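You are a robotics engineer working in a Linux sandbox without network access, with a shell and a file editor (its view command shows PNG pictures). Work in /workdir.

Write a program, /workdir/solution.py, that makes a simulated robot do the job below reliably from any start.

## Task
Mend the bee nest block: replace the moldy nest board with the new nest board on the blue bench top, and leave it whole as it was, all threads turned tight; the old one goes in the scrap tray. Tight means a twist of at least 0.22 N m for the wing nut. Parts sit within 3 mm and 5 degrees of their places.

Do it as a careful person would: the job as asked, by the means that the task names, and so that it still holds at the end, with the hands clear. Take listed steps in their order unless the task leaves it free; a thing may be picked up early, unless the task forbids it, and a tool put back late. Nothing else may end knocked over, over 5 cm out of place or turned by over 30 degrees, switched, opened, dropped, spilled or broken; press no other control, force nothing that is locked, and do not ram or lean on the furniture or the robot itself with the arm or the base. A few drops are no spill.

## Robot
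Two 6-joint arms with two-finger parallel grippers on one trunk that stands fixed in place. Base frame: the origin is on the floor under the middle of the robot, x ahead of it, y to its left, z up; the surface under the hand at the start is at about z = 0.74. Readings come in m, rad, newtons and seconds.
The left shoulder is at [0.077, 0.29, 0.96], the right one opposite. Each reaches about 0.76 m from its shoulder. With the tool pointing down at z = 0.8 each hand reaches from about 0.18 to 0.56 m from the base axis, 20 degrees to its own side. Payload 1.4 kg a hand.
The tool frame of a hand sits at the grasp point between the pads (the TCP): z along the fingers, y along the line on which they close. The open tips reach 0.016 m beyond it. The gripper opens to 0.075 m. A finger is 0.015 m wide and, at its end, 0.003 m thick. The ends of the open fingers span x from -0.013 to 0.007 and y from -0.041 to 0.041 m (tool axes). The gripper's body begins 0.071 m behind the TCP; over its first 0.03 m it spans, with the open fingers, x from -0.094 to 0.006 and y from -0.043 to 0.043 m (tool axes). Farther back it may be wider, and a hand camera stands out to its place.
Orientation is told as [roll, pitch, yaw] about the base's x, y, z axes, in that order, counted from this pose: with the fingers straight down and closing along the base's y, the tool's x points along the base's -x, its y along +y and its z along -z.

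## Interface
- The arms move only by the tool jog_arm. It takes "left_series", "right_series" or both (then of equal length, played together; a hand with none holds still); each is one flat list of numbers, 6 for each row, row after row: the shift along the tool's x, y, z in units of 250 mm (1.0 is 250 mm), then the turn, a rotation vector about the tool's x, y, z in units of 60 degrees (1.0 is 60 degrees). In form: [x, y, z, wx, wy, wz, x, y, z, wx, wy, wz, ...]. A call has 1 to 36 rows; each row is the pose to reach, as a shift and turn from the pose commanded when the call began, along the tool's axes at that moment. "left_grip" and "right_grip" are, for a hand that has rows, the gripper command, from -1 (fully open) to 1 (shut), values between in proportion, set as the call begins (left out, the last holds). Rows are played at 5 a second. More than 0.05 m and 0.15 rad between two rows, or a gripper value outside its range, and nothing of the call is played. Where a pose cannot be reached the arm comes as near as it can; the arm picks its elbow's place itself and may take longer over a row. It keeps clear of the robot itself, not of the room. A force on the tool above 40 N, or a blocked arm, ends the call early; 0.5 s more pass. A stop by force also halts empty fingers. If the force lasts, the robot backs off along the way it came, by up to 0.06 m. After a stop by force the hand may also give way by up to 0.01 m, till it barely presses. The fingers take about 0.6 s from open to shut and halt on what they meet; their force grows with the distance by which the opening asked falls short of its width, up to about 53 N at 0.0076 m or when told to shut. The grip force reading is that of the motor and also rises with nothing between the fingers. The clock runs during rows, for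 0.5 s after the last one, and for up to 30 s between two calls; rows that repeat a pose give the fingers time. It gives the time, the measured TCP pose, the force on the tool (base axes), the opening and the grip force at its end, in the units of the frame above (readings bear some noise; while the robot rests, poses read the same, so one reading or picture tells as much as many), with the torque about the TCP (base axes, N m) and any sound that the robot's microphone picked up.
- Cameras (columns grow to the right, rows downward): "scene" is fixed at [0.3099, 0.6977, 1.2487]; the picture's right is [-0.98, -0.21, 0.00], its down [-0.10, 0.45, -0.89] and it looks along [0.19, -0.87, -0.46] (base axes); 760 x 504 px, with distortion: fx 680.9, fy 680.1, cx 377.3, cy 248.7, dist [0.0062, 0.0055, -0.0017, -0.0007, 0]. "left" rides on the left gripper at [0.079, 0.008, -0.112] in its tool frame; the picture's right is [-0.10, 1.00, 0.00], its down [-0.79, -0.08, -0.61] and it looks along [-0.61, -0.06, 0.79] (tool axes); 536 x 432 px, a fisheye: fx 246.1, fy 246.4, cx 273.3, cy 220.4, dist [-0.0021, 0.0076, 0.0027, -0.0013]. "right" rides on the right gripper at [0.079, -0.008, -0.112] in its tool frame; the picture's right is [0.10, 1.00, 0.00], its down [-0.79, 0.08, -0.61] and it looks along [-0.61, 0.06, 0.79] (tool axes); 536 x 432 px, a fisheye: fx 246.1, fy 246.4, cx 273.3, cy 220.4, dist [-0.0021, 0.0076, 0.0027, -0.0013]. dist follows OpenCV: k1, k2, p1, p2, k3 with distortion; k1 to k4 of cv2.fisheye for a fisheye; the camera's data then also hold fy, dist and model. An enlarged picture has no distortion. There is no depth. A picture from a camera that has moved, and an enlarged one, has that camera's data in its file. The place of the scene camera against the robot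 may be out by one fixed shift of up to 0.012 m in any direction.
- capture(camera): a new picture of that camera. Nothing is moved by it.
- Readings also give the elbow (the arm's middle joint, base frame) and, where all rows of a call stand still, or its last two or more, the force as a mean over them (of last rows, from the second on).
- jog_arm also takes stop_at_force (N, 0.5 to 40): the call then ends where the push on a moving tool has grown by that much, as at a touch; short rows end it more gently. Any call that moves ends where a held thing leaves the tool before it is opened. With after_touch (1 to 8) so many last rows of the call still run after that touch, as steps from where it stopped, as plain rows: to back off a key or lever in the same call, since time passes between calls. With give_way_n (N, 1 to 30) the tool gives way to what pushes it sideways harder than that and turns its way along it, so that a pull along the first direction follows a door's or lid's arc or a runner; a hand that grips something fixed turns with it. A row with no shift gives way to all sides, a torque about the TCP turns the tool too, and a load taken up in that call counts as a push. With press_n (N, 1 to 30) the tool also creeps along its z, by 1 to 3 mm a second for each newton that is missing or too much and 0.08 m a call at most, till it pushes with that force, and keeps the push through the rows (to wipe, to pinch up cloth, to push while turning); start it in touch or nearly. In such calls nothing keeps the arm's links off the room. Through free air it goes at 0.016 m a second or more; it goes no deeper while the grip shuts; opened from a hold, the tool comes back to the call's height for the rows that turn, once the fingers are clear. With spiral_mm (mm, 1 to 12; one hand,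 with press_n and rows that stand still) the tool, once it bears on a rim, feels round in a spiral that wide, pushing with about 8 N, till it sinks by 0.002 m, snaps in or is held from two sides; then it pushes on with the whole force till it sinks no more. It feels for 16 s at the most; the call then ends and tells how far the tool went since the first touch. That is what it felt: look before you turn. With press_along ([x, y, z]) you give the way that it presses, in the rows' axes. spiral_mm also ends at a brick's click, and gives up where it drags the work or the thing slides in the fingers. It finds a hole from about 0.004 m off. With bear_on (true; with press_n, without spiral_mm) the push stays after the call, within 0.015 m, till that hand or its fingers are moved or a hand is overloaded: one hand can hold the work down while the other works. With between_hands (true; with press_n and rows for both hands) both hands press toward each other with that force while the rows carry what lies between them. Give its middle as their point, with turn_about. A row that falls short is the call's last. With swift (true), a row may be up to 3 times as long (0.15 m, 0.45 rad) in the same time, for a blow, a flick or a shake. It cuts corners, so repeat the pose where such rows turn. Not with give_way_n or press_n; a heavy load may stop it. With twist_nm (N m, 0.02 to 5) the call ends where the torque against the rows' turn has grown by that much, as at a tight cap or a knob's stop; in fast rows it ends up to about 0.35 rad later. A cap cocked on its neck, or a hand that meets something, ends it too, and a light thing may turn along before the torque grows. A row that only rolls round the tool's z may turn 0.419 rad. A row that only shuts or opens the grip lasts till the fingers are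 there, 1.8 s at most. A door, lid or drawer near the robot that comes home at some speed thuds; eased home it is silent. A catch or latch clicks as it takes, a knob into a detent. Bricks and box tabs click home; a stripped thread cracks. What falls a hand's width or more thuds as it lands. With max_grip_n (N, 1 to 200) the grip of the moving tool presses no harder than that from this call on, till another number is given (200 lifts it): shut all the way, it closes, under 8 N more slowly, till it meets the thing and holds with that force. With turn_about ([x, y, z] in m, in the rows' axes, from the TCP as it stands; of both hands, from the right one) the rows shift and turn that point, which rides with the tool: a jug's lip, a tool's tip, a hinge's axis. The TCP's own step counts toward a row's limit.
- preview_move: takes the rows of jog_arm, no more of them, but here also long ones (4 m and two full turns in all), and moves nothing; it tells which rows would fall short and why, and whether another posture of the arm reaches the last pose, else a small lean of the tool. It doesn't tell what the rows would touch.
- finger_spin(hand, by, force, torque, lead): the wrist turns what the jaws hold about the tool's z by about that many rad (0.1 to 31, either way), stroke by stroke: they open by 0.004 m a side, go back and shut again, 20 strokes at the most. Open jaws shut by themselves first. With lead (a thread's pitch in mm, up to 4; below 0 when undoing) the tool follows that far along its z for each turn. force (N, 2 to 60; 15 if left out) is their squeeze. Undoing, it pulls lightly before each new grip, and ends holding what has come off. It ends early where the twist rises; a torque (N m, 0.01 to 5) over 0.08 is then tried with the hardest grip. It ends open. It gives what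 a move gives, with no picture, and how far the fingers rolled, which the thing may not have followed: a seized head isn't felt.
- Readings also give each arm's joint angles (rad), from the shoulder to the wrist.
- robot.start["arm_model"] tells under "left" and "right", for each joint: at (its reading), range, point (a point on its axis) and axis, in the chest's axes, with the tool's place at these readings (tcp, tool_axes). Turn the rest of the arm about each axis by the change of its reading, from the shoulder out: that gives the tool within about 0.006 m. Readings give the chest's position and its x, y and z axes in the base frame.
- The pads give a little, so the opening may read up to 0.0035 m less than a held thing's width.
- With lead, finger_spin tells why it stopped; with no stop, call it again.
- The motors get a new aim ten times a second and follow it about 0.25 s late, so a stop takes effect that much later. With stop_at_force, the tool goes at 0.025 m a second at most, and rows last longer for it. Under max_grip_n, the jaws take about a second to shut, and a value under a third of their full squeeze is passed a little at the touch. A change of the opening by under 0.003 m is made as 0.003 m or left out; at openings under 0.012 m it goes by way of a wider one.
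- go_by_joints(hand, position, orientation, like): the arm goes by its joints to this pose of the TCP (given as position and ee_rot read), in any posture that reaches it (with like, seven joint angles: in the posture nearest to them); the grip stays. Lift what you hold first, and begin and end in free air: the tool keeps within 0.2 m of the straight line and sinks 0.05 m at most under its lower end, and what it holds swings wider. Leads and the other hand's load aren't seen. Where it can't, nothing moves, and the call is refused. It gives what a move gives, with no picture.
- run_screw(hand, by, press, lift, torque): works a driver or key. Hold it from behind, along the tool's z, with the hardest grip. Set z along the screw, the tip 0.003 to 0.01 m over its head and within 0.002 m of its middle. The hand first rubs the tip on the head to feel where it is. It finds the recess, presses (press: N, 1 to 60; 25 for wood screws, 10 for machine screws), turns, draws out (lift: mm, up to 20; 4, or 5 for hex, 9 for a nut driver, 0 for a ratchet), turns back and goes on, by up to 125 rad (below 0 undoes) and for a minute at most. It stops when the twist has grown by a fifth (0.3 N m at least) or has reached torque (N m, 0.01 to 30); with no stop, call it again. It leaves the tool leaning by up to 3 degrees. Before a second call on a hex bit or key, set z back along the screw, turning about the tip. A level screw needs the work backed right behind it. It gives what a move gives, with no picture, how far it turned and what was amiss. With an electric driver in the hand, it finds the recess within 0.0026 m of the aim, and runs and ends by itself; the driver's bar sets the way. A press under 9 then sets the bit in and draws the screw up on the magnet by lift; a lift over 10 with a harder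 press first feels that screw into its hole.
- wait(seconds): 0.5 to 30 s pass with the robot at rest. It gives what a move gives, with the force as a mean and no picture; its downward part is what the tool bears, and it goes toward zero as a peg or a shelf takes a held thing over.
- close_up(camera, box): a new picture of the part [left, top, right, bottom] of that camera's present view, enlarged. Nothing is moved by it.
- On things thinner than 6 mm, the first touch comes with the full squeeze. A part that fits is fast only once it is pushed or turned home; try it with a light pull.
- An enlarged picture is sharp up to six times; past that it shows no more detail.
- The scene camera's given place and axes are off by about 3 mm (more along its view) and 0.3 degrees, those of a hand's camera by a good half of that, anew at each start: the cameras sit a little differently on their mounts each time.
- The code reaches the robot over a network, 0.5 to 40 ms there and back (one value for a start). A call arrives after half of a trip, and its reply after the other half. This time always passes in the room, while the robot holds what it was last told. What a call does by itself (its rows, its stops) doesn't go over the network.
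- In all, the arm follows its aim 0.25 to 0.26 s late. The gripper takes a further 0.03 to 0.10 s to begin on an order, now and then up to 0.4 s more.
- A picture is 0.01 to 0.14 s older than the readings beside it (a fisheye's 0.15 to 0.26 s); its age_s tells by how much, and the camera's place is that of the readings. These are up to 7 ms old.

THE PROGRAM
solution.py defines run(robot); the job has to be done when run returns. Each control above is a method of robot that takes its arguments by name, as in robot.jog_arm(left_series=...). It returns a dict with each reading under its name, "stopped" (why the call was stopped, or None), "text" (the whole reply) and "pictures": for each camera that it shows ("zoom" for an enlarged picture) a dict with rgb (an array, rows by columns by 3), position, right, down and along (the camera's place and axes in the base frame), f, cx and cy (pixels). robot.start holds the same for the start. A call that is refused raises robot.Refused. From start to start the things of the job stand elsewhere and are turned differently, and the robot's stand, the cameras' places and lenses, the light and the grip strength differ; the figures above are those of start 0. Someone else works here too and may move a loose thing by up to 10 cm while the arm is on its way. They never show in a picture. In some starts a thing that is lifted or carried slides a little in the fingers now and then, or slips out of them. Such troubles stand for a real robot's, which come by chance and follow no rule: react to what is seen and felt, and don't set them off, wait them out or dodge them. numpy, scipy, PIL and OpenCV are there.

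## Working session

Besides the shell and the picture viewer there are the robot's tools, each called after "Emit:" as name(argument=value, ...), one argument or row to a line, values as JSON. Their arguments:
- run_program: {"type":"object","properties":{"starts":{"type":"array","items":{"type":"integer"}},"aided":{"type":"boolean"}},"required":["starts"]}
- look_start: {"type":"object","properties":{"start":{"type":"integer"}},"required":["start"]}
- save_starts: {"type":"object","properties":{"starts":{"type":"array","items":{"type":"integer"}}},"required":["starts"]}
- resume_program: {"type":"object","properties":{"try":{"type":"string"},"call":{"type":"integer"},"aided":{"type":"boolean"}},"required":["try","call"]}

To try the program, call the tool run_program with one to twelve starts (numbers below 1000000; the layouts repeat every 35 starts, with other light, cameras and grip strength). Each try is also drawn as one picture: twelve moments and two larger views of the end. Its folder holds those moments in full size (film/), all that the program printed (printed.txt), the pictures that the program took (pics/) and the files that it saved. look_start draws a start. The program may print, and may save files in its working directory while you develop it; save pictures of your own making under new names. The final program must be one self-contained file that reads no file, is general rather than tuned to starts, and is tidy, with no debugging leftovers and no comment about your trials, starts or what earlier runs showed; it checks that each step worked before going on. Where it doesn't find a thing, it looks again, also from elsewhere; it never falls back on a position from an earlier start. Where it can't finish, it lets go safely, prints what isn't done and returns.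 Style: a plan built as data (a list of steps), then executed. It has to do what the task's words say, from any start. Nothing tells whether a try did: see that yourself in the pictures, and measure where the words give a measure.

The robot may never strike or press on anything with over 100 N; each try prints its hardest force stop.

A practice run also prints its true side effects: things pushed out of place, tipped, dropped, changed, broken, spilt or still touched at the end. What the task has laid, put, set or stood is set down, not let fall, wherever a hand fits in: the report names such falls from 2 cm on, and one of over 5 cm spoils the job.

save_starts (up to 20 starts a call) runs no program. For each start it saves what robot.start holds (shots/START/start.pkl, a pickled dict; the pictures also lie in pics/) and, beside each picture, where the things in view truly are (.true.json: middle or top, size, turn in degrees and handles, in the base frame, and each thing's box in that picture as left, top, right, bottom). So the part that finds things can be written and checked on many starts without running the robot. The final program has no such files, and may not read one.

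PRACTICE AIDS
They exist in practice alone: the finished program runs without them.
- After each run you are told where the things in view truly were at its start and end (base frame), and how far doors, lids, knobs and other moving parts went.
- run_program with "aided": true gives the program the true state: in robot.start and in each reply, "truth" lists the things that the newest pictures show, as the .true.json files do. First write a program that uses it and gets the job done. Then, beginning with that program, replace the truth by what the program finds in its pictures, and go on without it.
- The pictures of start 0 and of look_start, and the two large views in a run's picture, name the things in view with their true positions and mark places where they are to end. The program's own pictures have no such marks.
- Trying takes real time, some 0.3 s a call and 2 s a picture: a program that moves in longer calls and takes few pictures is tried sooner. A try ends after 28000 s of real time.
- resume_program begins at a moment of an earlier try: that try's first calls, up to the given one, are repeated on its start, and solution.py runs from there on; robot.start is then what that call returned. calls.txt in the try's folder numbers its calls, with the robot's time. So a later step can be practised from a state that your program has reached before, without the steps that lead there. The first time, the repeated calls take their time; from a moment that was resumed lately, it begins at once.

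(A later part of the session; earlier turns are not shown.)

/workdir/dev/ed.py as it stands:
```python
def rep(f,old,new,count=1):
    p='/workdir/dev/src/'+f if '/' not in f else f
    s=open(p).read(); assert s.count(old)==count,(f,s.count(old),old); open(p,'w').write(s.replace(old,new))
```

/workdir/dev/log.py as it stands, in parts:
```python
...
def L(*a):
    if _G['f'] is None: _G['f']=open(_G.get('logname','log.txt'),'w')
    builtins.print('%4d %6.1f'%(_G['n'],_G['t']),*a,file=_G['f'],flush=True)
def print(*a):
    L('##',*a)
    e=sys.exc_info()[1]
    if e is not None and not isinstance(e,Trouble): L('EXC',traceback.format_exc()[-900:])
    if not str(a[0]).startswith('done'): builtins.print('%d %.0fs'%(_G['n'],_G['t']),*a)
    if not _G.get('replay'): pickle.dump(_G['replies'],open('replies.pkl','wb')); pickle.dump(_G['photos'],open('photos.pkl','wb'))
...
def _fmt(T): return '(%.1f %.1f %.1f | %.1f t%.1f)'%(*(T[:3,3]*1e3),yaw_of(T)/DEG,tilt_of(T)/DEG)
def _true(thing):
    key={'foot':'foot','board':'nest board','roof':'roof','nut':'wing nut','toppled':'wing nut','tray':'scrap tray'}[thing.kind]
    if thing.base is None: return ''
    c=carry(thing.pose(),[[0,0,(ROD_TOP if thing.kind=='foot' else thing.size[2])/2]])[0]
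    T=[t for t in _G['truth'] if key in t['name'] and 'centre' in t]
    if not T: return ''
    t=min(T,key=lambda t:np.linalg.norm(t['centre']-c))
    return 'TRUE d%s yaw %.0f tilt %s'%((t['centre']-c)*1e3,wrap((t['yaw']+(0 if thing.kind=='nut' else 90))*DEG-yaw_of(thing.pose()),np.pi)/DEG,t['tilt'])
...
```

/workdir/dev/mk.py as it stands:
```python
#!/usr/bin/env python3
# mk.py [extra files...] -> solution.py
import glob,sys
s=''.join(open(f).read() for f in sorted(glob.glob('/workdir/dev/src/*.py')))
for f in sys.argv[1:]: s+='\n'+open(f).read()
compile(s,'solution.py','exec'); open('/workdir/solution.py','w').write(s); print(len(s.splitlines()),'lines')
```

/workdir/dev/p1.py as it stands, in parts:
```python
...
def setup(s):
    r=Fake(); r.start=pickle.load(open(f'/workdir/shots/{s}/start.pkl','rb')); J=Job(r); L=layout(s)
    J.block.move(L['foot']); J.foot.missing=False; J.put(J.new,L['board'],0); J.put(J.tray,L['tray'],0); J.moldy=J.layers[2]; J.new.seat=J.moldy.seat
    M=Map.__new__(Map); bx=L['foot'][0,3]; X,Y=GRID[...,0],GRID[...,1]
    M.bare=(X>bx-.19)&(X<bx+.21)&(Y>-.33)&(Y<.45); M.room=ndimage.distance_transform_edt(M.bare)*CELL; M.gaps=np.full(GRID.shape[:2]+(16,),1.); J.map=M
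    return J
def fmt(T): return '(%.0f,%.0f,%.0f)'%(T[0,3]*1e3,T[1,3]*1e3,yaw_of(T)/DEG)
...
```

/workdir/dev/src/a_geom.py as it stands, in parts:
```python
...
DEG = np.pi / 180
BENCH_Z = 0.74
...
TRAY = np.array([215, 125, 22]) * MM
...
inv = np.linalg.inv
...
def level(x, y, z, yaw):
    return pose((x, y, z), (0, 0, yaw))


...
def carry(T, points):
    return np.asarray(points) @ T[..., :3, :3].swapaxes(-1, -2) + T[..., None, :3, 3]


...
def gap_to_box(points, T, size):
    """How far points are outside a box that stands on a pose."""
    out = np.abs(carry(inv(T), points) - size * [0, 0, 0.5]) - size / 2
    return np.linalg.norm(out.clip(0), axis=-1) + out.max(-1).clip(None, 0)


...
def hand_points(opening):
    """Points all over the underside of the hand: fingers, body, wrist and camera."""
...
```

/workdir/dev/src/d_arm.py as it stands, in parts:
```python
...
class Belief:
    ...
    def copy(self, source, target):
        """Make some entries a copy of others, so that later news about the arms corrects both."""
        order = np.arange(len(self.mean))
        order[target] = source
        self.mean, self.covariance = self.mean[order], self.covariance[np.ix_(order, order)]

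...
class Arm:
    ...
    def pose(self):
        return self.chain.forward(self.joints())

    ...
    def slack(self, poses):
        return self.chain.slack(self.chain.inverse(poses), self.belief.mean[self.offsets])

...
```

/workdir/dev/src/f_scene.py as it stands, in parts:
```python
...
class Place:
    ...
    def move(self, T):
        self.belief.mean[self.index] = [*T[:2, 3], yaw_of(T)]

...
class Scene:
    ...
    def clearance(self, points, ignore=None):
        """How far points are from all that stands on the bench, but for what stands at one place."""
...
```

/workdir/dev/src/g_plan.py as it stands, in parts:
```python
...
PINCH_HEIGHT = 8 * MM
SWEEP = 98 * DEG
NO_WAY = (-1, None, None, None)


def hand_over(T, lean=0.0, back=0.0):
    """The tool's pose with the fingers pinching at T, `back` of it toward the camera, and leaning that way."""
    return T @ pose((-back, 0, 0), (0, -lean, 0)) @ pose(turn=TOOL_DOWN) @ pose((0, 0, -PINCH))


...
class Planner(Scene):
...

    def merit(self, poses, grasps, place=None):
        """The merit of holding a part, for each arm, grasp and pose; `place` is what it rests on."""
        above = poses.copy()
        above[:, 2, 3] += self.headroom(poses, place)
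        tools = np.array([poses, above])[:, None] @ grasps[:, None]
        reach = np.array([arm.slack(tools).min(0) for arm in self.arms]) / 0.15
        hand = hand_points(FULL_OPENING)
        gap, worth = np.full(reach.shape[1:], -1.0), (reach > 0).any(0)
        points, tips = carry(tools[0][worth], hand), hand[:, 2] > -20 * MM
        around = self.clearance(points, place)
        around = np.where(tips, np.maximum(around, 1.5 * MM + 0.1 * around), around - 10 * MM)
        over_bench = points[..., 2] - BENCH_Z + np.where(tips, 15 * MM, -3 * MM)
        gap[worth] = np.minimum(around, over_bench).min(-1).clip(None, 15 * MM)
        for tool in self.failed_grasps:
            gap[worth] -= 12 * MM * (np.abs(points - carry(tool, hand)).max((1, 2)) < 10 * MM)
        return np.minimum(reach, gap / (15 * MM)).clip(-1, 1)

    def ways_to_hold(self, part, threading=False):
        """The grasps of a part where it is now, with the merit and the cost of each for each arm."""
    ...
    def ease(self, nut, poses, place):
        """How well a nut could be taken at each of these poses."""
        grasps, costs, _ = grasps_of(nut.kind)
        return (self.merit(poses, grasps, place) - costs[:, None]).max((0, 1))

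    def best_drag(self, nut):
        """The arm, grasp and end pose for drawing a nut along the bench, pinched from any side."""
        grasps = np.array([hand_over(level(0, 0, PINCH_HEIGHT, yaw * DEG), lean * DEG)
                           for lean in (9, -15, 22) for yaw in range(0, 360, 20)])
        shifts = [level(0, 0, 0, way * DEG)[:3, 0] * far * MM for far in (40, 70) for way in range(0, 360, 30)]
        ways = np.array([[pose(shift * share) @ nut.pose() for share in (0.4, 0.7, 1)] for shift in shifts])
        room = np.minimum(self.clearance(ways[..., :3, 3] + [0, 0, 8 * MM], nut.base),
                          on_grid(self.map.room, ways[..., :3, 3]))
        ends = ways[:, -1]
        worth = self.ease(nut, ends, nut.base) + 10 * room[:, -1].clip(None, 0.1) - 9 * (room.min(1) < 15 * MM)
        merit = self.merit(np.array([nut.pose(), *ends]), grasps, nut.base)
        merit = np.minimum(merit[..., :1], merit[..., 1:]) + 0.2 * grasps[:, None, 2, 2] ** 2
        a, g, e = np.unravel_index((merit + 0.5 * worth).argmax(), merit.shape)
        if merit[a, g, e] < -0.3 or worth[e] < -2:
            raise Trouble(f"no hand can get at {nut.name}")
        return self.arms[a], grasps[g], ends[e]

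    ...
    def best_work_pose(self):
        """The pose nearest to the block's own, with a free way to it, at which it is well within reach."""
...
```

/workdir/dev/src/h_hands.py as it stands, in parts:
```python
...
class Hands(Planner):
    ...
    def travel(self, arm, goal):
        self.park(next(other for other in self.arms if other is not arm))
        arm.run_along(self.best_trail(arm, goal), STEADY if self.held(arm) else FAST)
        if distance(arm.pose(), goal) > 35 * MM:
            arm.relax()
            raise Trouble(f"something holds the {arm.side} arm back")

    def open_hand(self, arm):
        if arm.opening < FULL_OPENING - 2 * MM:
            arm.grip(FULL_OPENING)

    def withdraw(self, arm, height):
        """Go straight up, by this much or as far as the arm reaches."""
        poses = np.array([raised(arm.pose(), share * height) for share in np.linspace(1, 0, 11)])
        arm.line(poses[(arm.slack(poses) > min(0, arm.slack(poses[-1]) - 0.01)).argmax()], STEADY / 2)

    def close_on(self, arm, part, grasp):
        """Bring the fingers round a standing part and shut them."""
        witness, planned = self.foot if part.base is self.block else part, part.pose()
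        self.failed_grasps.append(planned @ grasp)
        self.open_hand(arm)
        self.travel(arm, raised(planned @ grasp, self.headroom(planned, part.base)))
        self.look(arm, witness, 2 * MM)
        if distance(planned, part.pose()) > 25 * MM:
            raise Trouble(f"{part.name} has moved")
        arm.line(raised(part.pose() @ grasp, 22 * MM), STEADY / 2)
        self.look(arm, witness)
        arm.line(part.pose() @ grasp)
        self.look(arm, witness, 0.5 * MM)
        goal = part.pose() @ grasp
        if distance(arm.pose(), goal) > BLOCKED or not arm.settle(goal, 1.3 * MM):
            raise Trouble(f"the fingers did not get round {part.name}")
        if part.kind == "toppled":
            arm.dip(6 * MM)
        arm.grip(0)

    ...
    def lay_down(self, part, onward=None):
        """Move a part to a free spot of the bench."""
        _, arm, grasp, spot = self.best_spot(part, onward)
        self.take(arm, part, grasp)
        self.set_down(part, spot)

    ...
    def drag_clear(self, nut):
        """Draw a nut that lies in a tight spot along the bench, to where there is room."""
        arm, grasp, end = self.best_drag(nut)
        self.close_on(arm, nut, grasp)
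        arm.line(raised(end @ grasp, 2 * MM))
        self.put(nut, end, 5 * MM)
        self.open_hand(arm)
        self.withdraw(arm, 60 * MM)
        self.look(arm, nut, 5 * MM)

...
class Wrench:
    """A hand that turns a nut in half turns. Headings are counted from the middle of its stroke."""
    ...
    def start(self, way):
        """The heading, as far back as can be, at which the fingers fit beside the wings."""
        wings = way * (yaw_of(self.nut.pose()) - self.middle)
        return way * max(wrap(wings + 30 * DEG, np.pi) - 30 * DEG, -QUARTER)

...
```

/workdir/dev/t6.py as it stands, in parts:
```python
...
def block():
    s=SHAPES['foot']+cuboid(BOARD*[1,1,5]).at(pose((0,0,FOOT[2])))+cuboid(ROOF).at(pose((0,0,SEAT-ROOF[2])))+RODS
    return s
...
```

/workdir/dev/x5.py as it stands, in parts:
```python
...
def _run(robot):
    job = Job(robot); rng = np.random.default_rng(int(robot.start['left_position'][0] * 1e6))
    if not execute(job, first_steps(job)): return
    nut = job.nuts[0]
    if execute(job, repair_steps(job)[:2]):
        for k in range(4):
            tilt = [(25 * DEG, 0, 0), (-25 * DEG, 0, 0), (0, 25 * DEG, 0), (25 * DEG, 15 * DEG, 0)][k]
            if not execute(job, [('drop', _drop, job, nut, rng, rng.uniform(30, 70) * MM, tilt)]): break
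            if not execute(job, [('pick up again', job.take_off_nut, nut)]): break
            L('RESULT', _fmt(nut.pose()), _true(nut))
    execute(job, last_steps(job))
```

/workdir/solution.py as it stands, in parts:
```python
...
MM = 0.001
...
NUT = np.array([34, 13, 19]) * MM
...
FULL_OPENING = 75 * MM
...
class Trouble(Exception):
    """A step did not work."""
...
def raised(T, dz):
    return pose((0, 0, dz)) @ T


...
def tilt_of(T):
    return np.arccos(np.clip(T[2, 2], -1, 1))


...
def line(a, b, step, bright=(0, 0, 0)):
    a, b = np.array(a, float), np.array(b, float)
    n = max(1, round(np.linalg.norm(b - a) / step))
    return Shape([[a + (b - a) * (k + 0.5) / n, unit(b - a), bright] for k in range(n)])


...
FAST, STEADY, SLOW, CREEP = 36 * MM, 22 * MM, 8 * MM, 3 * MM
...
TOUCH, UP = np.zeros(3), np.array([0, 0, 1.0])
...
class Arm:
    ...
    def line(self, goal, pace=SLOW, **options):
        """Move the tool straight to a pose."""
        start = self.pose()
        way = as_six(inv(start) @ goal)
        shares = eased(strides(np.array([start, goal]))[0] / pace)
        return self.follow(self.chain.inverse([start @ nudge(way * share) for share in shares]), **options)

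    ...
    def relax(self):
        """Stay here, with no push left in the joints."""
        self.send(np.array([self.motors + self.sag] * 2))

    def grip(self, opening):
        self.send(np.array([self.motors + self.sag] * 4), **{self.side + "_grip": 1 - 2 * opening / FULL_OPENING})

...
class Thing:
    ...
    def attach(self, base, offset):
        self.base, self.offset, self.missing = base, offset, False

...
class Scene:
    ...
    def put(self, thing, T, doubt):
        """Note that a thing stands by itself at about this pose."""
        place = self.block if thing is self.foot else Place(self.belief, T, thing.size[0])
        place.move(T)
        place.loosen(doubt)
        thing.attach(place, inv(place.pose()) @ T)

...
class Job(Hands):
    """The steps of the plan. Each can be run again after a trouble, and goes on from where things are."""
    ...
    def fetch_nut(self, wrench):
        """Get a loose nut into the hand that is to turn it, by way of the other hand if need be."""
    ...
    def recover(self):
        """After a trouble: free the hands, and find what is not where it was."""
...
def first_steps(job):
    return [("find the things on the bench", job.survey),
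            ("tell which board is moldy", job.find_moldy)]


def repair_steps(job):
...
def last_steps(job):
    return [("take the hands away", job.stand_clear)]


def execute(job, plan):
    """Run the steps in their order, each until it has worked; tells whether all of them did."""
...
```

View /workdir/dev/v.png

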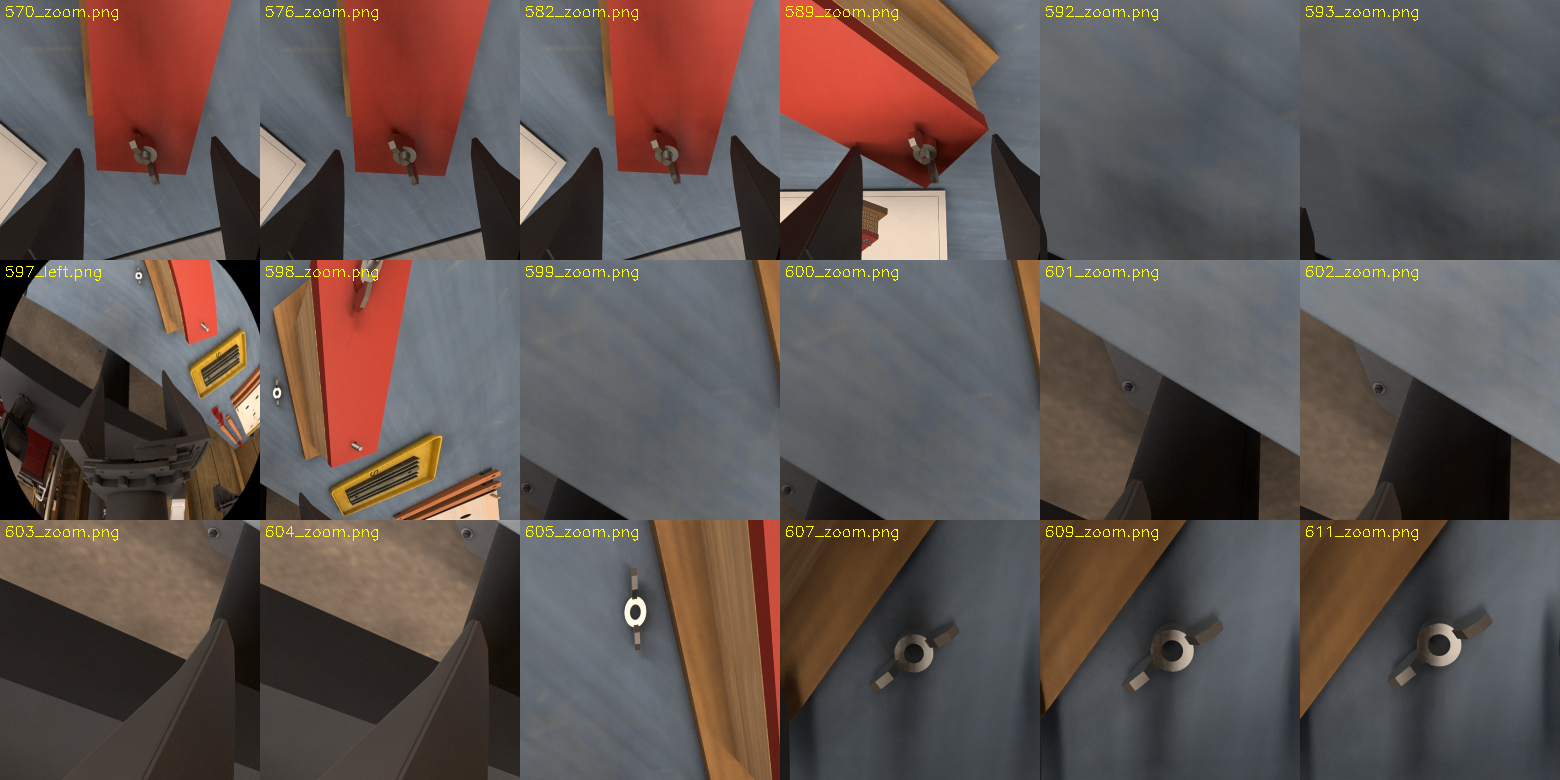

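```bash
cd /workdir/dev; head -12 lib.py | cut -c1-200; cat > q3.py <<'E'
from p1 import *
import multiprocessing as mp
def merit(J,poses,grasps,opening):
    above=poses.copy(); above[:,2,3]+=.04
    tools=np.array([poses,above])[:,None]@grasps[:,None]
    reach=np.array([a.slack(tools).min(0) for a in J.arms])/.15
    hand=hand_points(opening); pts=carry(tools[0],hand); tips=hand[:,2]>-.02
    around=J.clearance(pts); around=np.where(tips,around,around-.01)
    over=pts[...,2]-BENCH_Z+np.where(tips,.015,-.003)
    return np.minimum(reach,np.minimum(around,over).min(-1)/.015).clip(-1,1)
def G(leans,rolls=(0,),step=20):
    return np.array([hand_over(level(0,0,PINCH_HEIGHT,y*DEG)@pose(turn=(r*DEG,0,0)),l*DEG) for l in leans for r in rolls for y in range(0,360,step)])
SETS={'now':(G((9,-15,22)),.075),'leans':(G((9,-15,22,32,40,-28),step=15),.075),'narrow':(G((9,-15,22)),.045),'both':(G((9,-15,22,32,40,-28),step=15),.045),
 'rolls':(G((9,-15,22,32,40,-28),(0,-18,18),step=15),.045)}
def one(s):
    J=setup(s); J.block.move(J.best_work_pose()); J.new.missing=True; J.things.remove(J.new); B=J.block.pose(); out=[]
    for d in (.010,.02,.03,.045):
        for side,P in (('near',[(x,.05+d) for x in (-.07,0,.07)]),('far',[(x,-.05-d) for x in (-.07,0,.07)]),('end+',[(.095+d,0)]),('end-',[(-.095-d,0)])):
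            for p in P:
                T=B@level(*p,0,0)
                if (inv(B)@[0,0,0,1])[1]<0: T=B@level(-p[0],-p[1],0,0)
                if gap_to_box(T[None,:3,3]+[0,0,.005],J.tray.pose(),TRAY)[0]<.02: continue
                out.append((s,d,side,[merit(J,T[None],g,o).max() for g,o in SETS.values()]))
    return out
if __name__=='__main__':
    R=sum(mp.Pool(6).map(one,range(0,35,3)),[])
    print(list(SETS)); print(setup(0).arms[0].chain.range.round(2))
    for side in ('near','far','end+','end-'):
        for d in (.010,.02,.03,.045):
            M=np.array([r[3] for r in R if r[1]==d and r[2]==side])
            if len(M): print(side,d,len(M),'>0:',(M>0).mean(0).round(2),'>.25:',(M>.25).mean(0).round(2),'median',np.median(M,0).round(2))
E
OMP_NUM_THREADS=1 timeout 560 python3 q3.py
```

```text
import glob,os,pickle,json,time
_d=os.path.dirname(os.path.abspath(__file__))
for _f in sorted(glob.glob(_d+'/src/*.py')): exec(compile(open(_f).read(),_f,'exec'),globals())
np.set_printoptions(precision=2,suppress=True,linewidth=200)
R0=np.diag([-1.,1,-1])
def toolpose(r,h): return pose(r[h+'_position'],Rotation.from_euler('xyz',r[h+'_ee_rot']).as_matrix()@R0)
def tpose(t,along=90): return level(t['centre'][0],t['centre'][1],t['foot_top_z'][0],(t['yaw']+along)*DEG)
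def draw(pic,shape=None,T=None,fit=None,k=2,crop=True,size=None):
    im=cv2.resize(pic.rgb.clip(0,255).astype('u1')[...,::-1],None,fx=k,fy=k,interpolation=cv2.INTER_CUBIC).copy(); U=[]
    def dots(u,cols):
        for p,c in zip(u,cols): cv2.circle(im,tuple(int(v) for v in ((p+.5)*k-.5)*16),16,c,-1,cv2.LINE_AA,4)
        U.append(u)
['now', 'leans', 'narrow', 'both', 'rolls']
[[-2.58 -1.54  0.03 -1.54  0.03 -2.06]
 [ 3.02  2.06  3.05  1.54  3.11  2.06]]
near 0.01 36 >0: [0.   0.81 0.   0.81 0.81] >.25: [0.  0.5 0.  0.  0. ] median [-0.4   0.26 -0.4   0.24  0.24]
near 0.02 36 >0: [0.   0.94 0.28 0.94 0.97] >.25: [0.   0.81 0.   0.81 0.94] median [-0.4  0.7 -0.3  0.7  0.7]
near 0.03 36 >0: [0.5  0.94 0.97 1.   1.  ] >.25: [0.   0.81 0.83 0.97 0.97] median [-0.01  1.    0.31  1.    1.  ]
near 0.045 36 >0: [0.94 0.97 1.   1.   1.  ] >.25: [0.92 0.97 1.   1.   1.  ] median [0.52 1.   0.99 1.   1.  ]
far 0.01 36 >0: [0.   0.03 0.   0.03 0.39] >.25: [0. 0. 0. 0. 0.] median [-0.58 -0.46 -0.58 -0.4  -0.05]
far 0.02 36 >0: [0.   0.14 0.25 0.44 0.67] >.25: [0.   0.03 0.   0.11 0.42] median [-0.4  -0.34 -0.3  -0.15  0.21]
far 0.03 36 >0: [0.42 0.44 0.69 0.75 0.86] >.25: [0.   0.03 0.67 0.47 0.69] median [-0.24 -0.1   0.28  0.2   0.45]
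far 0.045 36 >0: [0.61 0.78 0.78 0.94 1.  ] >.25: [0.61 0.67 0.78 0.81 1.  ] median [0.52 0.7  0.86 0.93 0.93]
end+ 0.01 12 >0: [0.   0.83 0.   0.83 1.  ] >.25: [0. 0. 0. 0. 0.] median [-0.58  0.14 -0.58  0.13  0.13]
end+ 0.02 12 >0: [0. 1. 0. 1. 1.] >.25: [0.   0.58 0.   1.   1.  ] median [-0.43  0.75 -0.43  0.75  0.75]
end+ 0.03 12 >0: [0.   1.   0.08 1.   1.  ] >.25: [0. 1. 0. 1. 1.] median [-0.18  1.   -0.18  1.    1.  ]
end+ 0.045 12 >0: [1. 1. 1. 1. 1.] >.25: [0.67 1.   0.67 1.   1.  ] median [0.74 1.   0.74 1.   1.  ]
end- 0.01 12 >0: [0.   0.58 0.   0.58 0.75] >.25: [0. 0. 0. 0. 0.] median [-0.58  0.14 -0.58  0.01  0.03]
end- 0.02 12 >0: [0.   0.83 0.   0.83 0.92] >.25: [0.   0.5  0.   0.5  0.92] median [-0.43  0.21 -0.4   0.29  0.5 ]
end- 0.03 12 >0: [0.   0.92 0.92 0.92 1.  ] >.25: [0.   0.83 0.   0.92 1.  ] median [-0.18  0.61  0.18  0.61  0.68]
end- 0.045 12 >0: [1. 1. 1. 1. 1.] >.25: [0.83 0.92 0.92 1.   1.  ] median [0.74 0.92 0.77 1.   1.  ]
```

```bash
cd /workdir/dev; cp ../solution.py solution_35of36.py; python3 - <<'E'
from ed import rep
rep('g_plan.py','''SWEEP = 98 * DEG
''','''SWEEP = 98 * DEG
NARROW = NUT[0] + 16 * MM
''')
rep('g_plan.py','''    def merit(self, poses, grasps, place=None):
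''','''    def merit(self, poses, grasps, place=None, opening=FULL_OPENING):
''')
rep('g_plan.py','''        hand = hand_points(FULL_OPENING)
''','''        hand = hand_points(opening)
''')
rep('g_plan.py','''                           for lean in (9, -15, 22) for yaw in range(0, 360, 20)])
''','''                           for lean in (9, -15, 22, -28, 32, 40) for yaw in range(0, 360, 15)])
''')
rep('g_plan.py','''        merit = self.merit(np.array([nut.pose(), *ends]), grasps, nut.base)
        merit = np.minimum(merit[..., :1], merit[..., 1:]) + 0.2 * grasps[:, None, 2, 2] ** 2
''','''        merit = self.merit(np.array([nut.pose(), *ends]), grasps, nut.base, NARROW)
        merit = np.minimum(merit[..., :1], merit[..., 1:]) + 0.15 * grasps[:, None, 2, 2] ** 2
''')
rep('h_hands.py','''    def open_hand(self, arm):
        if arm.opening < FULL_OPENING - 2 * MM:
            arm.grip(FULL_OPENING)
''','''    def open_hand(self, arm, opening=FULL_OPENING):
        if abs(arm.opening - opening) > 2 * MM:
            arm.grip(opening)
''')
rep('h_hands.py','''    def close_on(self, arm, part, grasp):
''','''    def close_on(self, arm, part, grasp, opening=FULL_OPENING):
''')
rep('h_hands.py','''        self.failed_grasps.append(planned @ grasp)
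        self.open_hand(arm)
''','''        self.failed_grasps.append(planned @ grasp)
        self.open_hand(arm, opening)
''')
rep('h_hands.py','''        self.close_on(arm, nut, grasp)
        arm.line(raised(end @ grasp, 2 * MM))
        self.put(nut, end, 5 * MM)
        self.open_hand(arm)
''','''        self.close_on(arm, nut, grasp, NARROW)
        arm.line(raised(end @ grasp, 2 * MM))
        self.put(nut, end, 5 * MM)
        self.open_hand(arm, NARROW)
''')
E
cat > x6.py <<'E'
# ---- practice only: stand a nut close by the block and see the program fetch it
def _plant(job, nut, rng):
    B = job.block.pose(); side = np.sign((inv(B) @ [0, 0, 0, 1])[1]); old = nut.pose()
    grasps = np.array([hand_over(level(0, 0, PINCH_HEIGHT, 0), lean * DEG) for lean in (9, -15, 22, -28, 32, 40)])
    grasps = np.array([level(0, 0, 0, y * DEG) @ g for g in grasps for y in (0, 60, 90, 120, 180, 240, 270, 300)])
    here = job.merit(old[None], grasps, nut.base, NARROW)
    for _ in range(30):
        d = rng.uniform(14, 28) * MM; where = rng.choice(['near', 'near', 'near', 'end', 'far'])
        p = {'near': (rng.uniform(-.09, .09), side * (.05 + d)), 'far': (rng.uniform(-.09, .09), -side * (.055 + d)), 'end': (rng.choice([-1, 1]) * (.095 + d), rng.uniform(-.04, .04))}[where]
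        Ts = np.array([B @ level(*p, 0, y * DEG) for y in range(0, 360, 15)])
        if job.clearance(Ts[:1, :3, 3] + [0, 0, .008], nut.base)[0] < .012: continue
        m = np.minimum(here, job.merit(Ts, grasps, nut.base, NARROW)).clip(None, .4)
        m = m + rng.uniform(0, .05, m.shape)
        a, g, t = np.unravel_index(m.argmax(), m.shape)
        if m[a, g, t] > .25: break
    else: raise Trouble('no plant')
    arm = job.arms[a]; job.close_on(arm, nut, grasps[g], NARROW); job.failed_grasps.pop(); job.withdraw(arm, .04)
    nut.attach(arm, inv(grasps[g])); job.travel(arm, raised(Ts[t] @ grasps[g], .04)); arm.line(Ts[t] @ grasps[g]); arm.line(raised(Ts[t] @ grasps[g], -.002), CREEP, push=TOUCH)
    arm.relax(); arm.grip(NARROW); job.withdraw(arm, .06)
    job.put(nut, Ts[t], .01); nut.missing = True
    job.open_hand(arm); job.travel(arm, hand_over(level(0.3, 0.17 * arm.sign, 0.99, 0), 17 * DEG)); job.recover()
    L('PLANTED', where, '%.0f' % (d * 1e3), _fmt(nut.pose()), nut.kind, _true(nut)); print('planted', where, '%.0f' % (d * 1e3), nut.kind)
def _fetch(job, nut):
    w = Wrench(job, nut); job.fetch_nut(w); job.lay_down(nut, w.ways_to_hold())
def _run(robot):
    job = Job(robot); rng = np.random.default_rng(int(robot.start['left_position'][0] * 1e6))
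    if not execute(job, first_steps(job)): return
    nut = job.nuts[0]
    if execute(job, repair_steps(job)[:2]):
        for k in range(4):
            if not execute(job, [('plant', _plant, job, nut, rng)]): break
            if not execute(job, [('fetch', _fetch, job, nut)]): break
            L('RESULT', _fmt(nut.pose()), _true(nut)); print('fetched', _true(nut))
    execute(job, last_steps(job))
E
cat > a.py <<'E'
from p1 import *
J=setup(33); J.things.remove(J.new); J.block.move(level(.455,.088,0,58*DEG)); n=J.nuts[1]; J.put(n,level(.41,.149,.74,41*DEG),0)
t=time.time(); print(J.ease(n,n.pose()[None],n.base)); a,g,e=J.best_drag(n); T=n.pose()@g
print(a.side,fmt(T),tilt_of(T)/DEG,fmt(e),J.merit(n.pose()[None],g[None],n.base,NARROW).ravel(),time.time()-t)
E
python3 a.py; python3 mk.py log.py x6.py
```

```text
[-1.01]
left (404,153,146) 140.00000000000003 (349,184,41) [ 0.63 -1.  ] 1.5047175884246826
2165 lines
```

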